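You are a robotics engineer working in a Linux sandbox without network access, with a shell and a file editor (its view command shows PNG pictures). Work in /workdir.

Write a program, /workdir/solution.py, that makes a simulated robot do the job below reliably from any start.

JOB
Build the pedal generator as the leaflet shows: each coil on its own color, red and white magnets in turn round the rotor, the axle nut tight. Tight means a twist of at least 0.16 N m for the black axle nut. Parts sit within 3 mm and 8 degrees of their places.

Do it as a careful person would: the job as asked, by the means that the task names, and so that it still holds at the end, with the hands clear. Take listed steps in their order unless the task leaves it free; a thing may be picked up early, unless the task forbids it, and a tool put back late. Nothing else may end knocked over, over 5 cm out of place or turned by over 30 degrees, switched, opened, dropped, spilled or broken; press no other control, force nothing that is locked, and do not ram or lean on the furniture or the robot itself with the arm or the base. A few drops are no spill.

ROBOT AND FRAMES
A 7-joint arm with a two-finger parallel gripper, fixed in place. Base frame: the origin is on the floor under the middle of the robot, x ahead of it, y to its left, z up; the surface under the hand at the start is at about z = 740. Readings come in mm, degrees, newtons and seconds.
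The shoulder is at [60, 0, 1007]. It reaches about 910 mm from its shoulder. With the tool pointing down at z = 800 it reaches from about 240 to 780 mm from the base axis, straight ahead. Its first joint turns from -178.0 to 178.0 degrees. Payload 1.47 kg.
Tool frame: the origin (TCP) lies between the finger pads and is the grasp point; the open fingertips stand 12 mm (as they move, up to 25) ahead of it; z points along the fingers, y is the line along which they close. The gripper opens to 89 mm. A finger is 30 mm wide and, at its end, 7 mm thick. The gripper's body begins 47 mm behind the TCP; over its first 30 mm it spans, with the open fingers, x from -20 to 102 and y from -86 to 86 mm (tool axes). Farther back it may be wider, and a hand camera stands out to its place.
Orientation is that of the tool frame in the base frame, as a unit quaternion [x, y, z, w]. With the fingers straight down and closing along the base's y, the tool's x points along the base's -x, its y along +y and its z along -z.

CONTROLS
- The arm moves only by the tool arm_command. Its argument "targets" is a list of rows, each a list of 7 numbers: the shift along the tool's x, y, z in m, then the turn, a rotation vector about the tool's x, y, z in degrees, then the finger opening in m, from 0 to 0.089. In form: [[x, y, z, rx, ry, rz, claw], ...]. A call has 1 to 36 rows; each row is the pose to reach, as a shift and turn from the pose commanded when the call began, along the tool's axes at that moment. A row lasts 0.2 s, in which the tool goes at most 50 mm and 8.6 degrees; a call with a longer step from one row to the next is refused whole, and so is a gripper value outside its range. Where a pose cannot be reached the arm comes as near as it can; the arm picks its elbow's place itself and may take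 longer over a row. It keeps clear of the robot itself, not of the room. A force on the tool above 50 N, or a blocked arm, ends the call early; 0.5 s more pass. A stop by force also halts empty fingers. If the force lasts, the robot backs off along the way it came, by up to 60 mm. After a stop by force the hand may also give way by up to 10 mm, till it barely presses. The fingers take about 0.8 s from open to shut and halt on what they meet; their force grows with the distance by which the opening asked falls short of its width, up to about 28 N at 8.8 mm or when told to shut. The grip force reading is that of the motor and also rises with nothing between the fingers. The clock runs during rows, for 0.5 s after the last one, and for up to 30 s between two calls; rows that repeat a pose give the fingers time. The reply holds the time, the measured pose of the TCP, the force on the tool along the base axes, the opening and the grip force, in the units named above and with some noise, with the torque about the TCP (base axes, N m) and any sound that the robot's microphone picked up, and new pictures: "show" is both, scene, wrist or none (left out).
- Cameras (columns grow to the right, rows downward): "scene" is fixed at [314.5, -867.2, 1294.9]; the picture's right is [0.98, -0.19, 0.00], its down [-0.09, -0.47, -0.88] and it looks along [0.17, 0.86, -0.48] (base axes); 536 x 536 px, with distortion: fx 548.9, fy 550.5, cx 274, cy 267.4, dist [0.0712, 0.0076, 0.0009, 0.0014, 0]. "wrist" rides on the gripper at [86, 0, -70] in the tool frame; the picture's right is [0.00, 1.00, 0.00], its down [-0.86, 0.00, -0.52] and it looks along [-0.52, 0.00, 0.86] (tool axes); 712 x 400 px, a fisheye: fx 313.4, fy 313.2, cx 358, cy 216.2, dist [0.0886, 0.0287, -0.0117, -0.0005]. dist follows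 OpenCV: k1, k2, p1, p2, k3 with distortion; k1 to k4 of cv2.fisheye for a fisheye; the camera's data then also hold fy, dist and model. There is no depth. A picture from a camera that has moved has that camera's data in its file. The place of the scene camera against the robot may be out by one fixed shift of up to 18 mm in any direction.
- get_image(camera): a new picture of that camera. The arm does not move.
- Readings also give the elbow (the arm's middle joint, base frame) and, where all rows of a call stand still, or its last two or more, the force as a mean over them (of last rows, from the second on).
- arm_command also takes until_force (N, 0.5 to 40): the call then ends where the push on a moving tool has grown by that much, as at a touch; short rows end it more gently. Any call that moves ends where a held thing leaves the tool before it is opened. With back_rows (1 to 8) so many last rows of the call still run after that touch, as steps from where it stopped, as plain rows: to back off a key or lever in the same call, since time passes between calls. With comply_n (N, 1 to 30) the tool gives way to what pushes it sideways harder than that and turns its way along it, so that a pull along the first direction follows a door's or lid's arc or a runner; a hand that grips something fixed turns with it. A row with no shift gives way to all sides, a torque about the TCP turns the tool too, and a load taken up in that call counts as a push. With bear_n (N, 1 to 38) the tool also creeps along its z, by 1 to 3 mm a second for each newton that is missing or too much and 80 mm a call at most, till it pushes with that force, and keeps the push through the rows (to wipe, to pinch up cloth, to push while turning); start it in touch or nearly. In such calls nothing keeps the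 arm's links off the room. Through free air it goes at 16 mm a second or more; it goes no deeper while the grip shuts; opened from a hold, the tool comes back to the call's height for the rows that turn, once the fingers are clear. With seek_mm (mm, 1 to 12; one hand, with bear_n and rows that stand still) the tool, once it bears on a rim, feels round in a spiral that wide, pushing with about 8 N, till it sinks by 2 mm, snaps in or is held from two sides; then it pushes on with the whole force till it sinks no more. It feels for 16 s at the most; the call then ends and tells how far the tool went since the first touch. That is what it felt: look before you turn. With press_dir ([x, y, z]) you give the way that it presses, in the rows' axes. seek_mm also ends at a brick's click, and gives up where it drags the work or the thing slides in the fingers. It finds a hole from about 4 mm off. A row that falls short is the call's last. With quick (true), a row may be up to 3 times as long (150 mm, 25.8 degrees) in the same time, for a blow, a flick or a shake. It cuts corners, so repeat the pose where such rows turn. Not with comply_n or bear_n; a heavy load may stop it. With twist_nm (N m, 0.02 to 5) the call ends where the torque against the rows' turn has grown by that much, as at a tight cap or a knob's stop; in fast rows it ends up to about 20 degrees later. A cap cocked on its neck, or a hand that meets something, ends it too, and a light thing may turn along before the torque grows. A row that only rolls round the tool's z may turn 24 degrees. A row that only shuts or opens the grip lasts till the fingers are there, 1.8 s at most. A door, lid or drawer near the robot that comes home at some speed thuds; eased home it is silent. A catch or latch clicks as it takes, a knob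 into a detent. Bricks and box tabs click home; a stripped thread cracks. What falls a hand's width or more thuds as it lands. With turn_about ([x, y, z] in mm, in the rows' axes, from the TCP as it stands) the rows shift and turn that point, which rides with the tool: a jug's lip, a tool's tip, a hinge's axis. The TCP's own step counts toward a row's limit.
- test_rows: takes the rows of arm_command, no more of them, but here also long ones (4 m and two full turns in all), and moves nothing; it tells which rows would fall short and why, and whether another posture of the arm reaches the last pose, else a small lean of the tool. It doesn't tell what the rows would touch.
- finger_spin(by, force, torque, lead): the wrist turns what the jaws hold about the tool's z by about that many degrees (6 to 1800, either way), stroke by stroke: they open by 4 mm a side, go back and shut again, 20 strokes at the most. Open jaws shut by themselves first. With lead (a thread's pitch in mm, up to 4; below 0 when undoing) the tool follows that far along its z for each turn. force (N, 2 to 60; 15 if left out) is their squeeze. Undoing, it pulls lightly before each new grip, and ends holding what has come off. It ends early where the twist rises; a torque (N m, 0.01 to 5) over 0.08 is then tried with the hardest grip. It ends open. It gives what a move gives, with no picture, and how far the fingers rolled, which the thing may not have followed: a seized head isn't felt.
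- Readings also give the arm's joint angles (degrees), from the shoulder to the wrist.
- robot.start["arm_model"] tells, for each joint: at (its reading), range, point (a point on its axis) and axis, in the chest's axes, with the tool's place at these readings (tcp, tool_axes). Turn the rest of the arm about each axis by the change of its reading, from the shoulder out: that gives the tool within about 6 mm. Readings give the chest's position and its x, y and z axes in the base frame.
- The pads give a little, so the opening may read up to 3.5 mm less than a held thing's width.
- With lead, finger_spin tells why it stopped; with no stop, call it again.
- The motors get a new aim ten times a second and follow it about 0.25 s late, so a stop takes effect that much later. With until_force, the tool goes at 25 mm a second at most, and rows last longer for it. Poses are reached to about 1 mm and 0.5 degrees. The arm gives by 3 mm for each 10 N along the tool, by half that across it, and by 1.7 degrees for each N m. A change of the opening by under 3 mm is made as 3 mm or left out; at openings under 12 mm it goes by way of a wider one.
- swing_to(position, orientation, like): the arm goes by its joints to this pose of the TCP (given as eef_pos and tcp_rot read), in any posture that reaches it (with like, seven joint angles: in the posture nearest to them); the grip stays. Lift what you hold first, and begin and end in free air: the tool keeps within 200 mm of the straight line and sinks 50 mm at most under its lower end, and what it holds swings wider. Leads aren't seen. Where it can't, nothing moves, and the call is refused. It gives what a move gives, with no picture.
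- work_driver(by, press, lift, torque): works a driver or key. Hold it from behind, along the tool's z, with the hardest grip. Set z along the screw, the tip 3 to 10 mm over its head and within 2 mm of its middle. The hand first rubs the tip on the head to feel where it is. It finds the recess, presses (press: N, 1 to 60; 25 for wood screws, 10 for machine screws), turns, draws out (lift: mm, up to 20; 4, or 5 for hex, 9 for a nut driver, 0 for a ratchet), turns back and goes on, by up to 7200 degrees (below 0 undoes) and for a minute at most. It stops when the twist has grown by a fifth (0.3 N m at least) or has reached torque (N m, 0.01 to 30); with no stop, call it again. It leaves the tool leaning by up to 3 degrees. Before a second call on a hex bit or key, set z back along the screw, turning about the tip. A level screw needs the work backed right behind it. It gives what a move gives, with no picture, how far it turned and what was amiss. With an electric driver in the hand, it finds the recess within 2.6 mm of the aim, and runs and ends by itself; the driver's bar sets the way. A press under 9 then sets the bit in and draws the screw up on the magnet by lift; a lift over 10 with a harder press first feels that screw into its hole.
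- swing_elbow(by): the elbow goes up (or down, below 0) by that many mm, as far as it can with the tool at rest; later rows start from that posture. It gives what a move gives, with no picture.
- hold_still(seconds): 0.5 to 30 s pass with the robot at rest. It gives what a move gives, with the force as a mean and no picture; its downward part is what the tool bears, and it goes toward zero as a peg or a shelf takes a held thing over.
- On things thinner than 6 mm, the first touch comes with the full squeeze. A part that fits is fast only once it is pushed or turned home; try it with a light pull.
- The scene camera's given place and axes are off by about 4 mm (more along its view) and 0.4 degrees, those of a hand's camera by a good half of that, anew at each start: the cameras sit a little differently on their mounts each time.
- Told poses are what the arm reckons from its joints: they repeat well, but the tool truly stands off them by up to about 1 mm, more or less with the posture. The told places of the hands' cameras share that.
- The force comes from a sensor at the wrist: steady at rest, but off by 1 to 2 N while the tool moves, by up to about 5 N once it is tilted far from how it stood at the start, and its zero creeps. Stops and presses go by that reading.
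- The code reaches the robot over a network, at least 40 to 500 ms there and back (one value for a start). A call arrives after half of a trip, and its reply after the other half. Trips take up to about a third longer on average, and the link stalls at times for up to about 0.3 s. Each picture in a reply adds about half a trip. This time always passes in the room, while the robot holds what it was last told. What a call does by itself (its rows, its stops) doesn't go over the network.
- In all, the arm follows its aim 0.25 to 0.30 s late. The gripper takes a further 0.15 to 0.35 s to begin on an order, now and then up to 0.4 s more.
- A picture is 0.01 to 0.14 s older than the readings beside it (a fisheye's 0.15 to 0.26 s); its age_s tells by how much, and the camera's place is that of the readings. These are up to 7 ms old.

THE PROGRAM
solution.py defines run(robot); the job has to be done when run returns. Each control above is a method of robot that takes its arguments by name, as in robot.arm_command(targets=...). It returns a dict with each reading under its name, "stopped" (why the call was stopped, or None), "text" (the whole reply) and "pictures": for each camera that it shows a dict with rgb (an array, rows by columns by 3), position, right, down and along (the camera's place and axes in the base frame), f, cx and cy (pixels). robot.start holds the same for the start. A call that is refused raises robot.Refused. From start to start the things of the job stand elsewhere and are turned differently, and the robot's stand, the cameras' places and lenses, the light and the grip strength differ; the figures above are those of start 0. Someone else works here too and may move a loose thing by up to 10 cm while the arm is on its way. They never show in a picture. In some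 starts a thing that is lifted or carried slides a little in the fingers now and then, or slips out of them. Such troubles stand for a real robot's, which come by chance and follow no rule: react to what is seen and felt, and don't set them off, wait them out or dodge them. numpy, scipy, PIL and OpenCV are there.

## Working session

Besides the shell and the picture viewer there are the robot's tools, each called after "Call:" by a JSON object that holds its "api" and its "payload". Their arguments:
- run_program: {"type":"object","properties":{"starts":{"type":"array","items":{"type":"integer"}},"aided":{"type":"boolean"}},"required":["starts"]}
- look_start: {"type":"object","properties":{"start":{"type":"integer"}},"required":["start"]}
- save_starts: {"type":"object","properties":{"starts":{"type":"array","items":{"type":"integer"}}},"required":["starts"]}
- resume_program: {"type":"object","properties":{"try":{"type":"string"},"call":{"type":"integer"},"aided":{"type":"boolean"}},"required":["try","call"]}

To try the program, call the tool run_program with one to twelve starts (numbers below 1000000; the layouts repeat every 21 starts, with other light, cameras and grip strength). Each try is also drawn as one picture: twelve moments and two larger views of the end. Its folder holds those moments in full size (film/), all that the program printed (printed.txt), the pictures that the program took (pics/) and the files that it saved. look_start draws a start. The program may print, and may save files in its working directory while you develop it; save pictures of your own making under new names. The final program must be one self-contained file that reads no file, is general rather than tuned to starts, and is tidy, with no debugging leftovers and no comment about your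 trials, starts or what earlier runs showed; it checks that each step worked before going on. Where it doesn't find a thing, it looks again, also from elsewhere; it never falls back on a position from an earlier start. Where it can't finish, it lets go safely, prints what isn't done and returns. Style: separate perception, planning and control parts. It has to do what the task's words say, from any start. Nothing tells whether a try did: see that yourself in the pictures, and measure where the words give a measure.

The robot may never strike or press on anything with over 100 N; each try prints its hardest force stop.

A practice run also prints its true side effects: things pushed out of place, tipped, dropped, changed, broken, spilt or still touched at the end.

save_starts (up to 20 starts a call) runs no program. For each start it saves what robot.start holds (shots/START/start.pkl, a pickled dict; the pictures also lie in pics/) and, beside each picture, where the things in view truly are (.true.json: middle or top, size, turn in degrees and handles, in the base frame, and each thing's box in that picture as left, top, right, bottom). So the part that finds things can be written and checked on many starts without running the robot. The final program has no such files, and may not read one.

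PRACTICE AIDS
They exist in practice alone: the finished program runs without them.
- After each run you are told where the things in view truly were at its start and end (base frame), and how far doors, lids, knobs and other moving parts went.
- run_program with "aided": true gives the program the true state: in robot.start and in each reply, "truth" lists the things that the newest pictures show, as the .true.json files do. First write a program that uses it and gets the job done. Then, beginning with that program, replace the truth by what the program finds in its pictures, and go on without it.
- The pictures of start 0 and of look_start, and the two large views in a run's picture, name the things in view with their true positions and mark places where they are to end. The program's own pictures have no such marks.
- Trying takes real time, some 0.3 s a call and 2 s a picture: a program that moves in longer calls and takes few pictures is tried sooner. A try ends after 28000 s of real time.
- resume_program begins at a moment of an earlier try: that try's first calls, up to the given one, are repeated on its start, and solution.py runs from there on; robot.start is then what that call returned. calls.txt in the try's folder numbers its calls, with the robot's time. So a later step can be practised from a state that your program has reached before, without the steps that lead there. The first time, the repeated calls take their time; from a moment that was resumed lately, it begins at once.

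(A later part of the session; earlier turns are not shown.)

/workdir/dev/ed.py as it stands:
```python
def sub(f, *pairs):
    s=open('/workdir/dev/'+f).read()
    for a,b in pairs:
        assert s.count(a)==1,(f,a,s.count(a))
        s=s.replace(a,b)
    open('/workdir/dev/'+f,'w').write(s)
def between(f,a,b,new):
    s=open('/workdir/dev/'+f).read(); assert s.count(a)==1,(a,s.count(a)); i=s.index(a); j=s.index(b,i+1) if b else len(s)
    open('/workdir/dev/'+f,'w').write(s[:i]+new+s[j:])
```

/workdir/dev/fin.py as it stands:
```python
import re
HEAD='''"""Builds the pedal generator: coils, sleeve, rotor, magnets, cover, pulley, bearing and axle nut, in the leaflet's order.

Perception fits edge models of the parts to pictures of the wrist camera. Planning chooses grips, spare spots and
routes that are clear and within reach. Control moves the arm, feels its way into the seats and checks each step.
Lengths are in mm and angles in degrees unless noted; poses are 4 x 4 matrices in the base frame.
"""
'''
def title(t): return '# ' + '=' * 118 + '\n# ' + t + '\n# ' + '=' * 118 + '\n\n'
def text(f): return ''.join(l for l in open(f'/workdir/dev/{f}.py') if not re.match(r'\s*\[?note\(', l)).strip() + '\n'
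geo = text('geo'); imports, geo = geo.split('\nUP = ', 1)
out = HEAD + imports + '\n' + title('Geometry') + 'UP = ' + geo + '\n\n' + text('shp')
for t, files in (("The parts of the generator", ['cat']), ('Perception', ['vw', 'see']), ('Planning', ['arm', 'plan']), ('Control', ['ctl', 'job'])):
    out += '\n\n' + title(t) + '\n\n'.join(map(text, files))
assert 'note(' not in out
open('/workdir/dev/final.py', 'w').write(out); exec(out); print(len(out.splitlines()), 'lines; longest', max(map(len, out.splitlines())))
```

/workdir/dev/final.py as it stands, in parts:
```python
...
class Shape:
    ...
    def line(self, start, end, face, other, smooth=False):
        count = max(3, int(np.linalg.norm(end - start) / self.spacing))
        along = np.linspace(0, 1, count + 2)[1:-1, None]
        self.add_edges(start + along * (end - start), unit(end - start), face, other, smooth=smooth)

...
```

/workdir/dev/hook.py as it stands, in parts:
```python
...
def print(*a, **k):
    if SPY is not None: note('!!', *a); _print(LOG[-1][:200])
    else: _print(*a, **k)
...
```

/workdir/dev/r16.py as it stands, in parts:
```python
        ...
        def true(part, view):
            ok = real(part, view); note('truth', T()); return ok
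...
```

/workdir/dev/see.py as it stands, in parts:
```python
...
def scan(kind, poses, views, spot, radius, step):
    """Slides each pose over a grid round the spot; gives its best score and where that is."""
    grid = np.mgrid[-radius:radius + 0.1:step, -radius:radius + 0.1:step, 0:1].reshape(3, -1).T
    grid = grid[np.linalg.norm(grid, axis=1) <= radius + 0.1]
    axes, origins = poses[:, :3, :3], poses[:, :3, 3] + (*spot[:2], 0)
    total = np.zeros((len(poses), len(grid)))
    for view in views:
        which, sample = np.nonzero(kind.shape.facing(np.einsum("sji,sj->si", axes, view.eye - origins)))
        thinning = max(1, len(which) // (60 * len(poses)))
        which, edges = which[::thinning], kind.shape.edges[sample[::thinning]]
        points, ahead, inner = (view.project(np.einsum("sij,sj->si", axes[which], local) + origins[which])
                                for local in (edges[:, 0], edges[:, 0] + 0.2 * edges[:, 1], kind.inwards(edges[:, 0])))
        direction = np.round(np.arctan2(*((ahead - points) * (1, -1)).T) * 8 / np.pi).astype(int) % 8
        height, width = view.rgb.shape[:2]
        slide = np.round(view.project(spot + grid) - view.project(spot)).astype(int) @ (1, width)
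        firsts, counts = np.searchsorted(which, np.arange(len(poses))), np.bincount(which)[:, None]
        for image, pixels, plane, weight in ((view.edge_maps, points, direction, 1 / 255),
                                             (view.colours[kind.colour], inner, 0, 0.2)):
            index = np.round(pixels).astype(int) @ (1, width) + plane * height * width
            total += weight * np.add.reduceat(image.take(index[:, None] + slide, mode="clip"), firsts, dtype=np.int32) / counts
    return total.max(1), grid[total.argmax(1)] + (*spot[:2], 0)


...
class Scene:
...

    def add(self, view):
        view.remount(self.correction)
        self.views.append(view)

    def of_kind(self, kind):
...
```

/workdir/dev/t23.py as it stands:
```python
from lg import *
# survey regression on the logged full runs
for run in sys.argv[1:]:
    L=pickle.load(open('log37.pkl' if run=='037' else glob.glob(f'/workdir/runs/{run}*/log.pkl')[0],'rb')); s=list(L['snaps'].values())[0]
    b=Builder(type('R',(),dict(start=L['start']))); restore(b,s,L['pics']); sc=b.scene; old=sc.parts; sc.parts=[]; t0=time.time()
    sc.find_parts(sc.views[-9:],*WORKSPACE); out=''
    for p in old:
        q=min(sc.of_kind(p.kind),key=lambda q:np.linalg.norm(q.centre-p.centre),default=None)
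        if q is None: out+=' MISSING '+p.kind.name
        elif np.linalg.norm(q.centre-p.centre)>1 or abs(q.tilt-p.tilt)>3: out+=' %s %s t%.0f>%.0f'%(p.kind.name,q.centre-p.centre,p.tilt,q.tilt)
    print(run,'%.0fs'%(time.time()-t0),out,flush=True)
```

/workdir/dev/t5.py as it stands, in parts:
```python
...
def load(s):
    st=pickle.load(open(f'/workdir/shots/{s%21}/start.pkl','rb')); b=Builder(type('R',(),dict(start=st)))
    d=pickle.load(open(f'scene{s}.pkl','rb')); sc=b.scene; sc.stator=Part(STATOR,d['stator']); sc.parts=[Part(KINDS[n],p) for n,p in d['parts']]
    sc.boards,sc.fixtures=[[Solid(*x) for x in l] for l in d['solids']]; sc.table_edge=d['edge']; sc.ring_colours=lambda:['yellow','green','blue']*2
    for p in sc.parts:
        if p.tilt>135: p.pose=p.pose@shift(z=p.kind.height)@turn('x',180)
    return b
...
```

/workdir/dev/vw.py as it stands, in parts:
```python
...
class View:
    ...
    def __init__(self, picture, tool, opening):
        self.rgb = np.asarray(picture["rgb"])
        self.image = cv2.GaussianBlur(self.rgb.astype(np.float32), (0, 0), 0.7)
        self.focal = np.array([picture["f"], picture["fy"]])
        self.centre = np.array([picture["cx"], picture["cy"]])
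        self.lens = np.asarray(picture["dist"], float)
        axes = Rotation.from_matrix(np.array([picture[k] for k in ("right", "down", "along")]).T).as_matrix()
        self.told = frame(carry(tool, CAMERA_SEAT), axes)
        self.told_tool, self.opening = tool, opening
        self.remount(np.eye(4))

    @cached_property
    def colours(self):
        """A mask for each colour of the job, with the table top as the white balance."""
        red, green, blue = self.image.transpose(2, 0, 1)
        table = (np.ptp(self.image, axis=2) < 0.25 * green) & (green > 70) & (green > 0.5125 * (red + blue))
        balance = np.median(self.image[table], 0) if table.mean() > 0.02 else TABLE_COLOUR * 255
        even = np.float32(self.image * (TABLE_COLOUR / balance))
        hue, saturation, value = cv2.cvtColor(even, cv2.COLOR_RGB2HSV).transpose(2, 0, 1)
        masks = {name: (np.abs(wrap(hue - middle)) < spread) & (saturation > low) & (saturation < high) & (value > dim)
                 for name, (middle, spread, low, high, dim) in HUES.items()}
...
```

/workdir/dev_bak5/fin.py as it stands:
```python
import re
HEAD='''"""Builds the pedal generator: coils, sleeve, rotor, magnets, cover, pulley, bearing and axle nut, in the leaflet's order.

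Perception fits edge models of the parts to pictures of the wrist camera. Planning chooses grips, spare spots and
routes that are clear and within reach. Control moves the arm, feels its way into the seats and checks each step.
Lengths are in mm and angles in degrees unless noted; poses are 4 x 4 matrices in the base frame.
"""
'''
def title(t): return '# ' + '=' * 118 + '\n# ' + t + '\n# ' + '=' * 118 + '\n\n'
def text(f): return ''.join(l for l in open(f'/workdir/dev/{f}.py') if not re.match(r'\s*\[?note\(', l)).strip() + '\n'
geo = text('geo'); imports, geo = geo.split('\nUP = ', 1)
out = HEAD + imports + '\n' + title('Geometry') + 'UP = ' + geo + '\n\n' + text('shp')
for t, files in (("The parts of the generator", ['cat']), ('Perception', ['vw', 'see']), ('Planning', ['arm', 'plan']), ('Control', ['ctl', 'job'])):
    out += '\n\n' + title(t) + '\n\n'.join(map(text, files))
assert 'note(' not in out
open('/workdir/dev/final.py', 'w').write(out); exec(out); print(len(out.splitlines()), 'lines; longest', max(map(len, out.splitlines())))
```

View /workdir/dev/sheet.png

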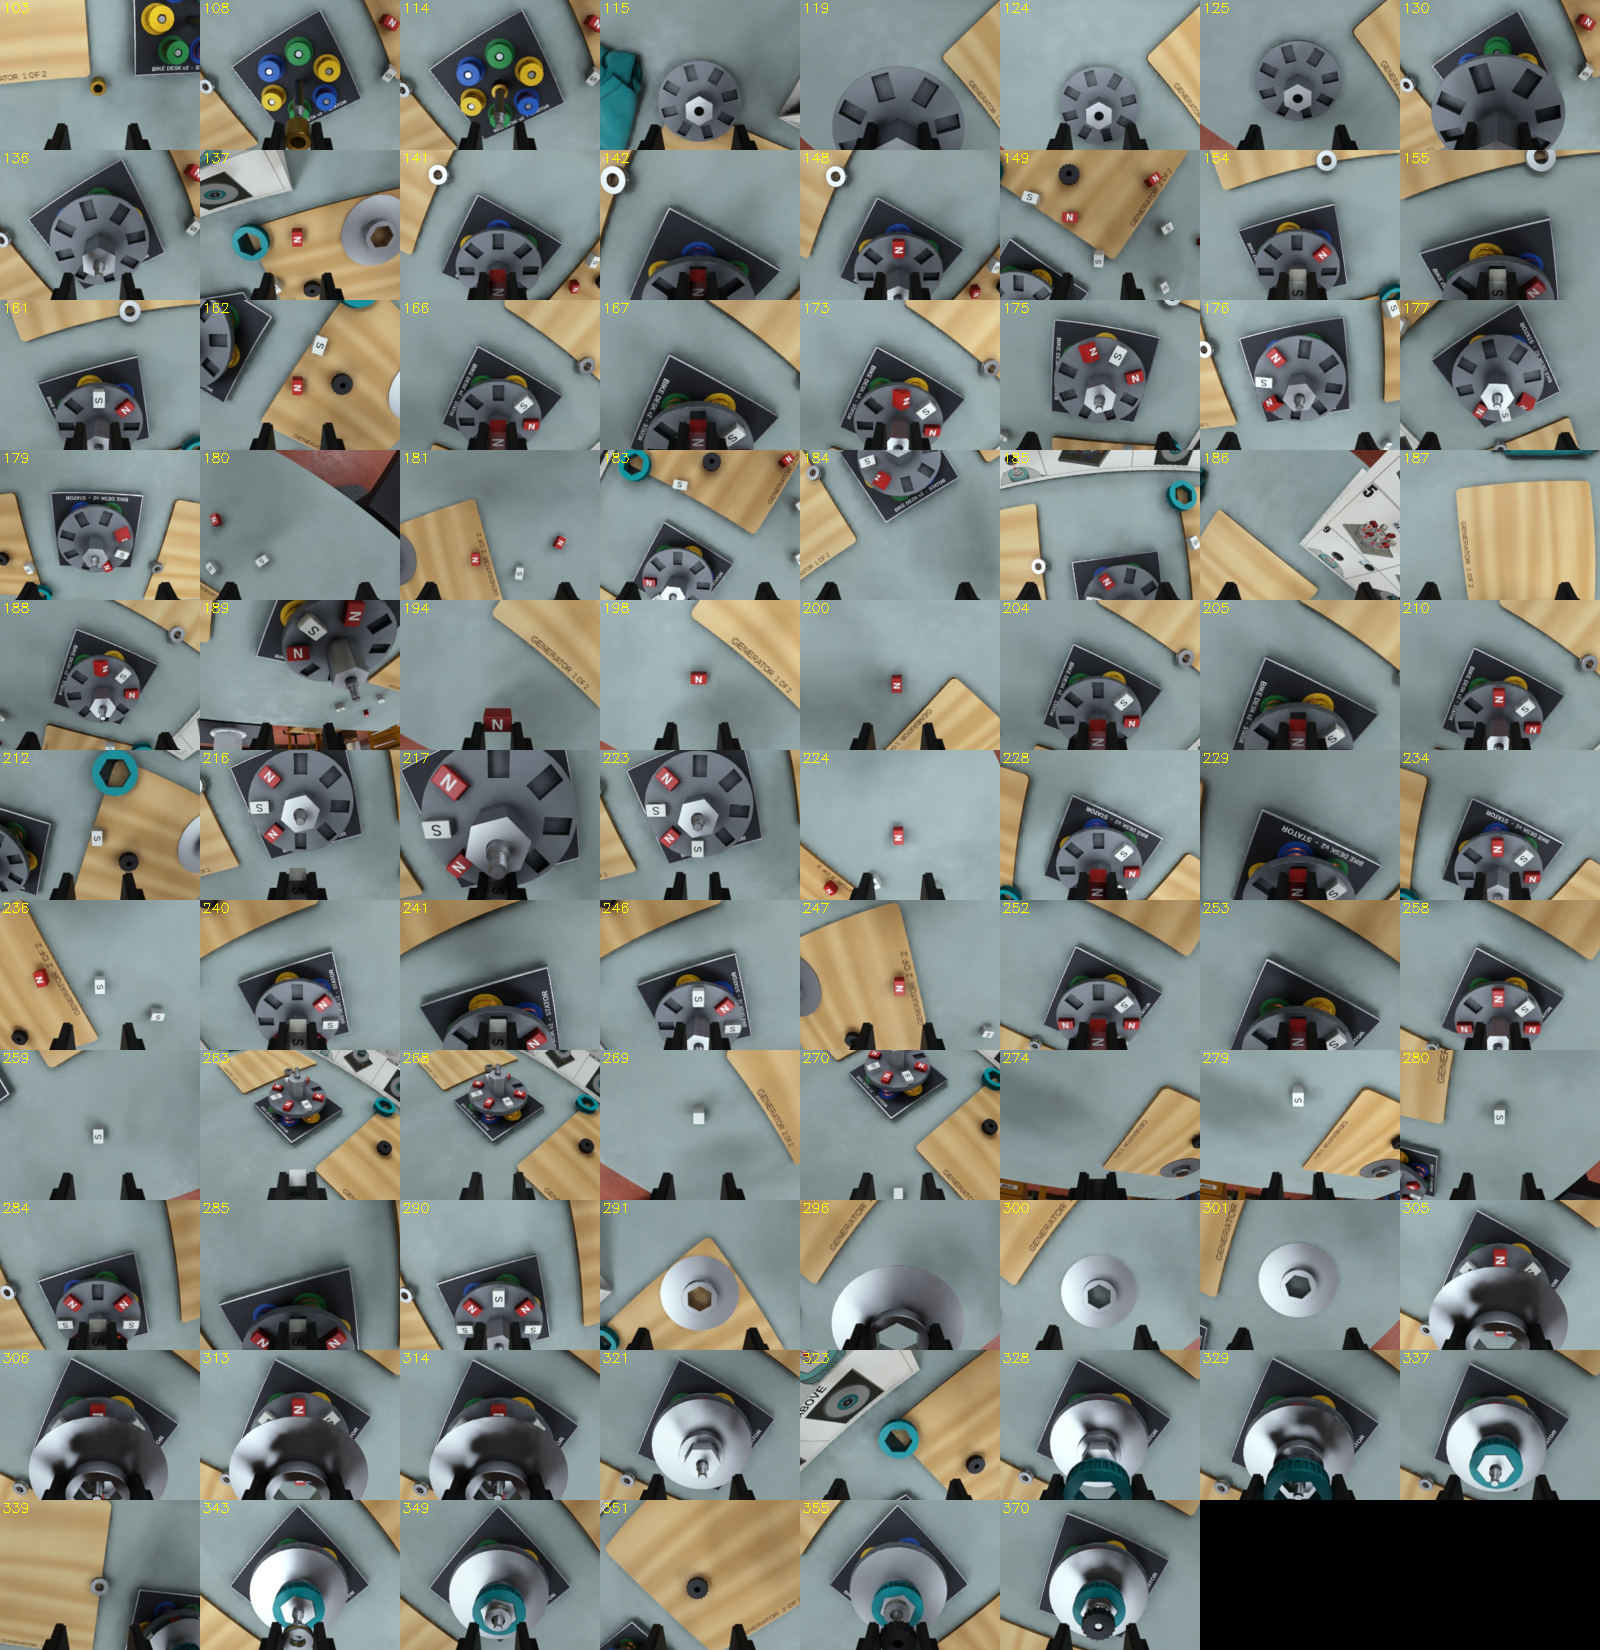

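```bash
cd /workdir; python3 - <<'E'
import cv2,numpy as np,glob,json
fs=sorted(glob.glob('runs/041_start52/film/*.png'))
ims=[cv2.imread(f) for f in fs]; print(ims[0].shape)
out=[]
for f,i in zip(fs,ims):
    c=cv2.resize(i[230:500,266:536],(400,400),interpolation=cv2.INTER_CUBIC); cv2.putText(c,f.split('/')[-1],(4,16),0,0.6,(0,255,255),1)
    for k in range(0,400,50): cv2.line(c,(k,0),(k,400),(255,255,255),1) if k in(150,350) else 0; cv2.line(c,(0,k),(400,k),(255,255,255),1) if k in(150,350) else 0
    out.append(c)
cv2.imwrite('dev/three.png',np.vstack([np.hstack(out[i:i+4]) for i in (0,4,8)]))
for f in glob.glob('shots/10/**/*.true.json',recursive=True):
    d=json.load(open(f)); d=d if isinstance(d,list) else d.get('things',d)
    for t in d:
        if 'board' in t['name'] or 'keeper' in t['name'] or 'pulley' in t['name']: print(f,t)
E
```

```text
(400, 640, 3)
```

View /workdir/dev/three.png

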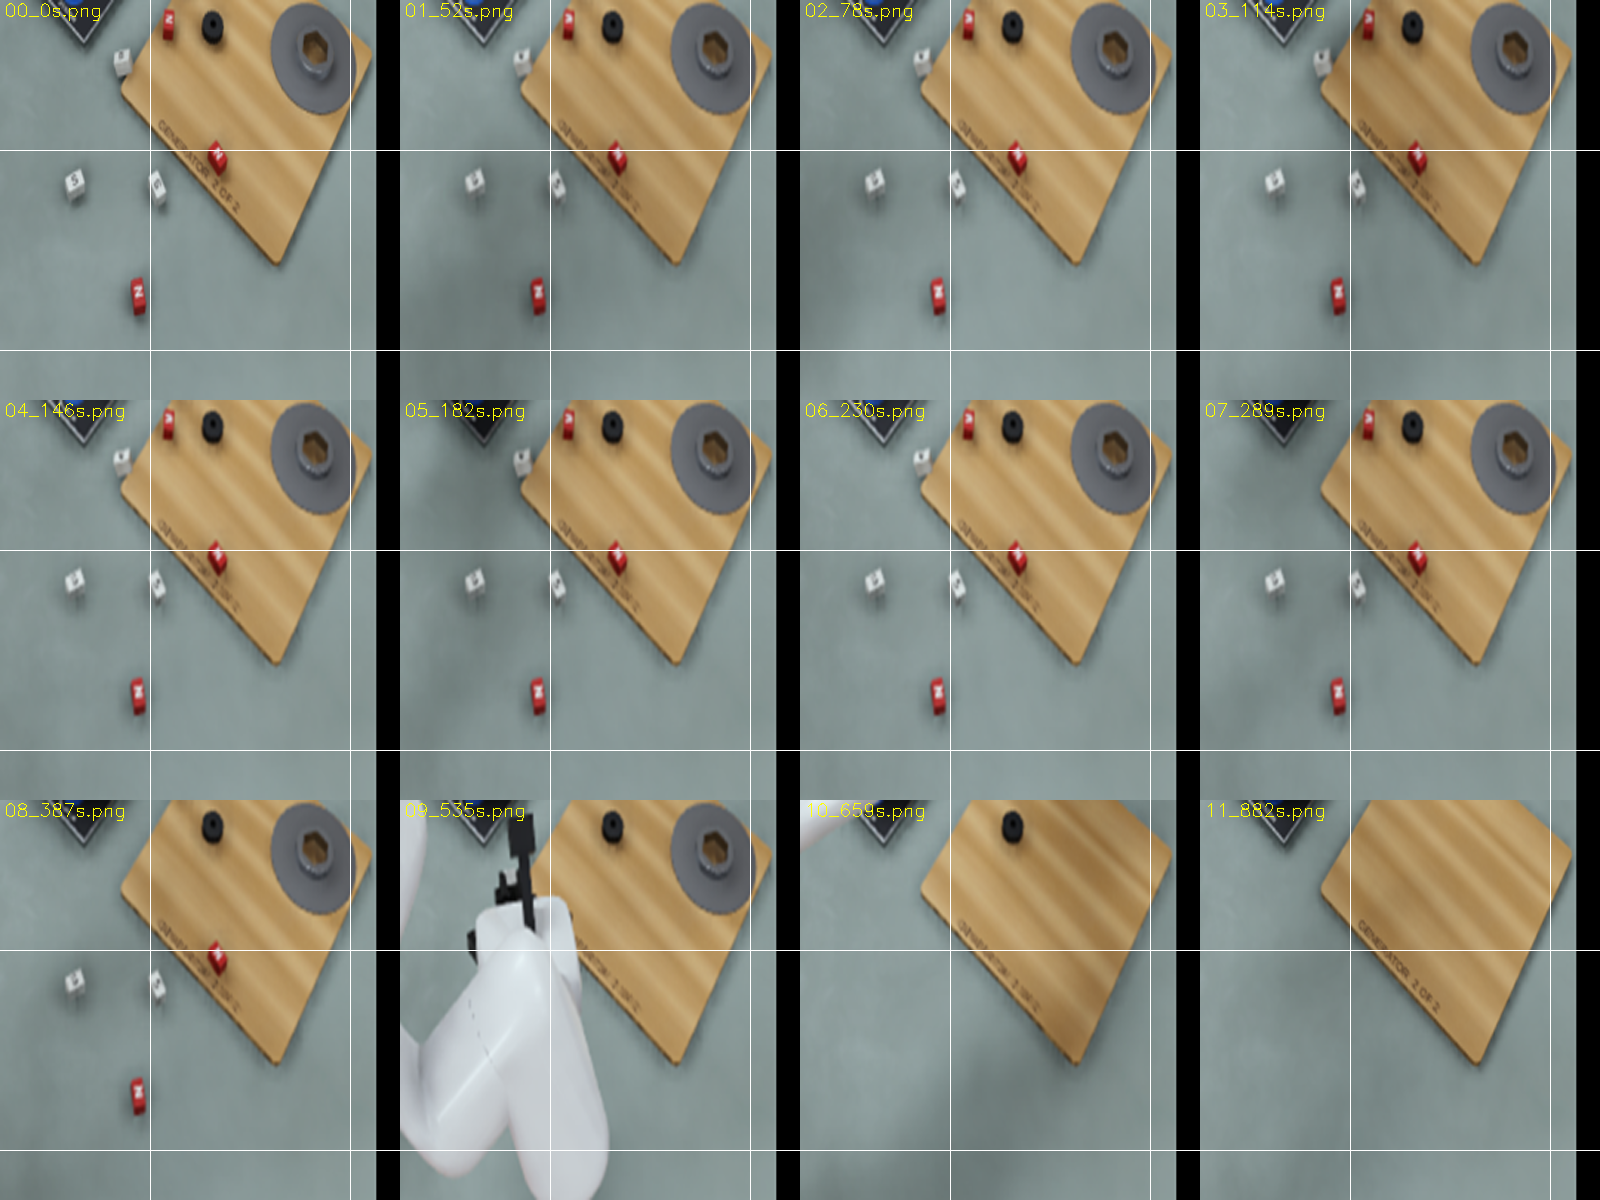

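```bash
cd /workdir/dev; python3 - <<'E'
from ed import *
sub('vw.py',("        self.image = cv2.GaussianBlur(self.rgb.astype(np.float32), (0, 0), 0.7)\n",""),
("    @cached_property\n    def colours(self):",'''    def compact(self):
        """Frees the images that are derived from the picture; they are made anew when needed."""
        for name in ("image", "colours", "edge_maps"):
            vars(self).pop(name, None)

    @cached_property
    def image(self):
        return cv2.GaussianBlur(self.rgb.astype(np.float32), (0, 0), 0.7)

    @cached_property
    def colours(self):'''))
sub('see.py',("    def add(self, view):\n","    def add(self, view):\n        for old in self.views[:-2]:\n            old.compact()\n"),
("""            total += weight * np.add.reduceat(image.take(index[:, None] + slide, mode="clip"), firsts, dtype=np.int32) / counts
""","""            sums = [np.add.reduceat(image.take(index[:, None] + some, mode="clip"), firsts, dtype=np.int32)
                    for some in np.split(slide, range(16, len(slide), 16))]
            total += weight * np.hstack(sums) / counts
"""))
E
time python3 t30.py 036; python3 t23.py 030 031 035 036 037
```

```text
after load 221 MB; pics 154
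restore now 0 peak 0 MB rss 222
sight now 9 peak 65 MB rss 283
calibrate now 88 peak 127 MB rss 357
map now 88 peak 192 MB rss 352
find now 93 peak 204 MB rss 448
[('rotor', np.float64(656.35), np.float64(329.15), np.float64(773.7)), ('cover', np.float64(680.61), np.float64(-284.94), np.float64(753.5)), ('pulley', np.float64(710.24), np.float64(-135.54), np.float64(756.0)), ('blue coil', np.float64(569.4), np.float64(168.1), np.float64(758.0)), ('blue coil', np.float64(503.23), np.float64(358.77), np.float64(758.0)), ('green coil', np.float64(499.62), np.float64(256.77), np.float64(758.0))] 0 26182.09816452234
plan now 97 peak 98 MB rss 450
refit now 97 peak 134 MB rss 450
views now 33 peak 97 MB rss 429
fallen now 33 peak 33 MB rss 429
030 13s 
031 16s 
035 12s 
036 15s 
037 14s 
real	1m40.357s
user	1m40.174s
sys	0m1.269s
```

```bash
cd /workdir/dev; python3 fin.py; cp final.py ../solution.py; python3 -m pyflakes ../solution.py 2>/dev/null | head; python3 -c "import ast;ast.parse(open('/workdir/solution.py').read())"; nohup sh -c 'while true; do echo $(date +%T) $(free -m | awk "/Mem/{print \$3}"); sleep 60; done' > /workdir/dev/mem.log 2>&1 &
```

```text
1938 lines; longest 147
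```

Call:
{"api": "run_program", "payload": {"starts": [53,55,56,58,61,62]}}

```text
start 53: the program ran to its end; ended at 761 s after 287 calls; force stops 0; side effects: none; picture: runs/042_start53/film.png
truly, at the start (base frame, mm): stator plate middle [653.0, -66.0, 794.0], turned -90.0 degrees; yellow coil middle [727.0, 54.0, 756.0], turned 144.0 degrees; green coil middle [543.0, 62.0, 758.0], turned -102.0 degrees; blue coil middle [619.0, 75.0, 758.0], turned -10.0 degrees; yellow coil middle [479.0, 117.0, 750.0], turned -23.0 degrees; green coil middle [359.0, 141.0, 750.0], turned -3.0 degrees; blue coil middle [551.0, 260.0, 758.0], turned -90.0 degrees; brass axle sleeve middle [740.0, 110.0, 759.0], turned -90.0 degrees; magnet rotor middle [792.0, 263.0, 772.0], turned -80.0 degrees; north magnet middle [618.0, -455.0, 753.0], turned -77.0 degrees; south magnet middle [639.0, -301.0, 756.0], turned -4.0 degrees; north magnet middle [613.0, -405.0, 756.0], turned -89.0 degrees; south magnet middle [653.0, -174.0, 748.0], turned -125.0 degrees; north magnet middle [588.0, -359.0, 756.0], turned -176.0 degrees; south magnet middle [505.0, -223.0, 748.0], turned -46.0 degrees; north magnet middle [459.0, -396.0, 748.0], turned 50.0 degrees
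truly, at the end (base frame, mm): stator plate middle [653.0, -66.0, 794.0], turned -90.0 degrees; green coil middle [612.0, -43.0, 763.0], turned -52.0 degrees; blue coil middle [613.0, -89.0, 763.0], turned -78.0 degrees; yellow coil middle [653.0, -112.0, 763.0], turned -92.0 degrees; magnet rotor middle [653.0, -66.0, 800.0], turned -118.0 degrees; south magnet middle [609.0, -79.0, 786.0], turned 19.0 degrees; north magnet middle [631.0, -107.0, 786.0], turned 62.0 degrees; south magnet middle [666.0, -110.0, 786.0], turned -73.0 degrees; steel keeper disc middle [653.0, -65.0, 802.0], turned 122.0 degrees; teal drive pulley middle [652.0, -66.0, 817.0], turned -118.0 degrees; thrust bearing middle [653.0, -65.0, 830.0], turned 123.0 degrees; black axle nut middle [653.0, -66.0, 843.0], turned 63.0 degrees; pedal generator leaflet middle [912.0, -86.0, 873.0], turned -87.0 degrees; coil kit board middle [645.0, 185.0, 744.0], turned -90.0 degrees; magnet kit board middle [653.0, -320.0, 744.0], turned -89.0 degrees
The generator is built, and its nut is tight.

start 55: the program ran to its end; ended at 787 s after 309 calls; force stops 0; side effects: none; picture: runs/042_start55/film.png
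truly, at the start (base frame, mm): stator plate middle [521.0, -51.0, 794.0], turned -76.0 degrees; yellow coil middle [583.0, 237.0, 758.0], turned -86.0 degrees; green coil middle [735.0, 146.0, 755.0], turned -105.0 degrees; blue coil middle [682.0, 122.0, 758.0], turned -58.0 degrees; yellow coil middle [411.0, 114.0, 750.0], turned 130.0 degrees; green coil middle [491.0, 104.0, 758.0], turned -80.0 degrees; blue coil middle [501.0, 260.0, 758.0], turned -90.0 degrees; brass axle sleeve middle [705.0, 40.0, 751.0], turned -65.0 degrees; magnet rotor middle [735.0, 285.0, 773.0], turned 0.0 degrees; north magnet middle [595.0, -202.0, 756.0], turned 129.0 degrees; south magnet middle [469.0, -173.0, 748.0], turned 152.0 degrees; north magnet middle [569.0, -367.0, 756.0], turned 144.0 degrees; south magnet middle [448.0, -200.0, 747.0], turned 83.0 degrees; north magnet middle [385.0, -295.0, 748.0], turned 70.0 degrees; south magnet middle [501.0, -231.0, 756.0], turned -90.0 degrees; north magnet middle [503.0, -365.0, 756.0], turned -10.0 degrees
truly, at the end (base frame, mm): stator plate middle [521.0, -51.0, 794.0], turned -76.0 degrees; magnet rotor middle [520.0, -51.0, 800.0], turned -34.0 degrees; steel keeper disc middle [520.0, -51.0, 802.0], turned -154.0 degrees; teal drive pulley middle [520.0, -52.0, 817.0], turned 26.0 degrees; thrust bearing middle [521.0, -51.0, 830.0], turned 70.0 degrees; black axle nut middle [521.0, -51.0, 843.0], turned 96.0 degrees; coil kit board middle [595.0, 185.0, 744.0], turned -90.0 degrees; magnet kit board middle [595.0, -315.0, 744.0], turned -90.0 degrees; pedal generator leaflet middle [873.0, -46.0, 873.0], turned -89.0 degrees
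Trying again: the fingers have not closed on the green coil as they should.
The generator is built, and its nut is tight.

start 56: the program ran to its end; ended at 876 s after 300 calls; force stops 0; side effects: none; picture: runs/042_start56/film.png
truly, at the start (base frame, mm): stator plate middle [528.0, 31.0, 794.0], turned 4.0 degrees; yellow coil middle [732.0, 143.0, 750.0], turned -114.0 degrees; green coil middle [627.0, 222.0, 758.0], turned -160.0 degrees; blue coil middle [537.0, 171.0, 758.0], turned 39.0 degrees; yellow coil middle [484.0, 271.0, 758.0], turned 104.0 degrees; green coil middle [375.0, 210.0, 750.0], turned -131.0 degrees; blue coil middle [501.0, 360.0, 758.0], turned -90.0 degrees; brass axle sleeve middle [662.0, 135.0, 751.0], turned 176.0 degrees; magnet rotor middle [627.0, 363.0, 774.0], turned -143.0 degrees; north magnet middle [627.0, -144.0, 756.0], turned 50.0 degrees; south magnet middle [512.0, -78.0, 748.0], turned 72.0 degrees; north magnet middle [535.0, -337.0, 756.0], turned 105.0 degrees; south magnet middle [664.0, -218.0, 756.0], turned -10.0 degrees; north magnet middle [392.0, -316.0, 748.0], turned 82.0 degrees; south magnet middle [476.0, -122.0, 756.0], turned 25.0 degrees; north magnet middle [451.0, -290.0, 748.0], turned -38.0 degrees
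truly, at the end (base frame, mm): stator plate middle [528.0, 31.0, 794.0], turned 4.0 degrees; green coil middle [508.0, -11.0, 763.0], turned 154.0 degrees; yellow coil middle [482.0, 28.0, 763.0], turned 69.0 degrees; blue coil middle [554.0, -7.0, 763.0], turned -146.0 degrees; magnet rotor middle [528.0, 31.0, 800.0], turned -167.0 degrees; south magnet middle [503.0, -8.0, 786.0], turned -124.0 degrees; north magnet middle [483.0, 21.0, 786.0], turned 13.0 degrees; steel keeper disc middle [528.0, 31.0, 802.0], turned -167.0 degrees; teal drive pulley middle [527.0, 31.0, 817.0], turned -167.0 degrees; thrust bearing middle [528.0, 31.0, 830.0], turned 141.0 degrees; black axle nut middle [528.0, 31.0, 843.0], turned 91.0 degrees; magnet kit board middle [601.0, -217.0, 744.0], turned -91.0 degrees; coil kit board middle [595.0, 285.0, 744.0], turned -90.0 degrees; pedal generator leaflet middle [876.0, 49.0, 873.0], turned -90.0 degrees
Trying again: the red magnet isn't seen in its place.
Trying again: the bearing isn't seen in its place.
The generator is built, and its nut is tight.

start 58: the program ran to its end; ended at 734 s after 285 calls; force stops 0; side effects: none; picture: runs/042_start58/film.png
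truly, at the start (base frame, mm): stator plate middle [530.0, -19.0, 794.0], turned -76.0 degrees; yellow coil middle [737.0, 161.0, 754.0], turned -89.0 degrees; green coil middle [518.0, 287.0, 758.0], turned -43.0 degrees; blue coil middle [553.0, 138.0, 758.0], turned 79.0 degrees; yellow coil middle [381.0, 163.0, 750.0], turned -39.0 degrees; green coil middle [439.0, 180.0, 750.0], turned 10.0 degrees; blue coil middle [508.0, 366.0, 756.0], turned -32.0 degrees; brass axle sleeve middle [485.0, 112.0, 759.0], turned -96.0 degrees; magnet rotor middle [675.0, 279.0, 774.0], turned -74.0 degrees; north magnet middle [627.0, -144.0, 756.0], turned -169.0 degrees; south magnet middle [568.0, -145.0, 756.0], turned -107.0 degrees; north magnet middle [572.0, -346.0, 756.0], turned -89.0 degrees; south magnet middle [564.0, -242.0, 756.0], turned -122.0 degrees; north magnet middle [449.0, -304.0, 748.0], turned 146.0 degrees; south magnet middle [453.0, -194.0, 748.0], turned -49.0 degrees; north magnet middle [452.0, -235.0, 748.0], turned 175.0 degrees
truly, at the end (base frame, mm): stator plate middle [530.0, -19.0, 794.0], turned -77.0 degrees; yellow coil middle [520.0, 26.0, 763.0], turned -103.0 degrees; blue coil middle [564.0, 12.0, 763.0], turned 27.0 degrees; green coil middle [486.0, -6.0, 763.0], turned 20.0 degrees; blue coil middle [497.0, -51.0, 763.0], turned -67.0 degrees; magnet rotor middle [530.0, -19.0, 800.0], turned -105.0 degrees; south magnet middle [507.0, 21.0, 786.0], turned -59.0 degrees; north magnet middle [542.0, 25.0, 786.0], turned -105.0 degrees; north magnet middle [486.0, -8.0, 786.0], turned 165.0 degrees; steel keeper disc middle [531.0, -20.0, 802.0], turned -105.0 degrees; teal drive pulley middle [531.0, -20.0, 817.0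], turned -165.0 degrees; thrust bearing middle [531.0, -19.0, 830.0], turned 167.0 degrees; black axle nut middle [530.0, -19.0, 843.0], turned 132.0 degrees; magnet kit board middle [612.0, -261.0, 744.0], turned -89.0 degrees; coil kit board middle [595.0, 235.0, 744.0], turned -90.0 degrees; pedal generator leaflet middle [874.0, 12.0, 873.0], turned -90.0 degrees
Trying again: the fingers have not closed on the green coil as they should.
The generator is built, and its nut is tight.

start 61: the program ran to its end; ended at 804 s after 304 calls; force stops 0; side effects: none; picture: runs/042_start61/film.png
truly, at the start (base frame, mm): stator plate middle [508.0, -19.0, 794.0], turned -168.0 degrees; yellow coil middle [589.0, 368.0, 755.0], turned 169.0 degrees; green coil middle [594.0, 246.0, 758.0], turned -146.0 degrees; blue coil middle [463.0, 105.0, 755.0], turned 65.0 degrees; yellow coil middle [370.0, 142.0, 750.0], turned -10.0 degrees; green coil middle [491.0, 206.0, 758.0], turned -41.0 degrees; blue coil middle [501.0, 310.0, 758.0], turned -90.0 degrees; brass axle sleeve middle [546.0, 259.0, 759.0], turned 149.0 degrees; magnet rotor middle [733.0, 313.0, 773.0], turned 24.0 degrees; north magnet middle [574.0, -368.0, 756.0], turned 32.0 degrees; south magnet middle [494.0, -162.0, 756.0], turned 134.0 degrees; north magnet middle [600.0, -131.0, 748.0], turned -180.0 degrees; south magnet middle [552.0, -305.0, 756.0], turned 8.0 degrees; north magnet middle [496.0, -270.0, 756.0], turned -52.0 degrees; south magnet middle [462.0, -210.0, 756.0], turned -82.0 degrees; north magnet middle [488.0, -359.0, 756.0], turned -166.0 degrees
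truly, at the end (base frame, mm): stator plate middle [508.0, -19.0, 794.0], turned -168.0 degrees; yellow coil middle [463.0, -29.0, 763.0], turned 63.0 degrees; green coil middle [494.0, -63.0, 763.0], turned -130.0 degrees; blue coil middle [539.0, -54.0, 763.0], turned -141.0 degrees; magnet rotor middle [508.0, -19.0, 800.0], turned 16.0 degrees; north magnet middle [464.0, -32.0, 786.0], turned 16.0 degrees; north magnet middle [520.0, -64.0, 786.0], turned 105.0 degrees; south magnet middle [485.0, -60.0, 786.0], turned 60.0 degrees; steel keeper disc middle [508.0, -20.0, 802.0], turned 16.0 degrees; teal drive pulley middle [508.0, -20.0, 817.0], turned 16.0 degrees; thrust bearing middle [508.0, -19.0, 830.0], turned 22.0 degrees; black axle nut middle [508.0, -19.0, 843.0], turned 130.0 degrees; magnet kit board middle [590.0, -272.0, 744.0], turned -82.0 degrees; coil kit board middle [595.0, 235.0, 744.0], turned -90.0 degrees; pedal generator leaflet middle [863.0, -21.0, 873.0], turned -93.0 degrees
Trying again: the fingers have not closed on the blue coil as they should.
The generator is built, and its nut is tight.

start 62: the program ran to its end; ended at 1075 s after 388 calls; force stops 0; side effects: none; picture: runs/042_start62/film.png
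truly, at the start (base frame, mm): stator plate middle [516.0, -157.0, 794.0], turned 84.0 degrees; yellow coil middle [545.0, 52.0, 758.0], turned -83.0 degrees; green coil middle [544.0, 116.0, 758.0], turned -4.0 degrees; blue coil middle [561.0, -30.0, 758.0], turned 105.0 degrees; yellow coil middle [428.0, 21.0, 750.0], turned 171.0 degrees; green coil middle [467.0, 80.0, 758.0], turned -39.0 degrees; blue coil middle [501.0, 160.0, 758.0], turned -90.0 degrees; brass axle sleeve middle [674.0, 33.0, 759.0], turned -137.0 degrees; magnet rotor middle [704.0, 183.0, 774.0], turned -10.0 degrees; north magnet middle [659.0, -330.0, 756.0], turned 24.0 degrees; south magnet middle [484.0, -272.0, 748.0], turned -107.0 degrees; north magnet middle [545.0, -538.0, 756.0], turned 57.0 degrees; south magnet middle [615.0, -299.0, 756.0], turned -118.0 degrees; north magnet middle [452.0, -420.0, 748.0], turned -120.0 degrees; south magnet middle [507.0, -332.0, 756.0], turned -93.0 degrees; north magnet middle [505.0, -475.0, 756.0], turned 90.0 degrees
truly, at the end (base frame, mm): stator plate middle [516.0, -157.0, 794.0], turned 84.0 degrees; blue coil middle [474.0, -177.0, 763.0], turned 39.0 degrees; yellow coil middle [511.0, -203.0, 763.0], turned 104.0 degrees; magnet rotor middle [516.0, -158.0, 800.0], turned -118.0 degrees; north magnet middle [494.0, -198.0, 786.0], turned 62.0 degrees; steel keeper disc middle [516.0, -158.0, 802.0], turned -118.0 degrees; teal drive pulley middle [516.0, -158.0, 817.0], turned 122.0 degrees; thrust bearing middle [516.0, -157.0, 830.0], turned -139.0 degrees; black axle nut middle [516.0, -157.0, 843.0], turned -81.0 degrees; coil kit board middle [595.0, 85.0, 744.0], turned -90.0 degrees; magnet kit board middle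 [597.0, -420.0, 744.0], turned -93.0 degrees; pedal generator leaflet middle [875.0, -157.0, 873.0], turned -91.0 degrees
Trying again: the fingers have not closed on the green coil as they should.
Trying again: the blue coil has slipped out of the fingers.
Trying again: the red magnet isn't seen in its place.
Trying again: the red magnet isn't where it was.
Trying again: the red magnet isn't seen in its place.
The generator is built, and its nut is tight.
```

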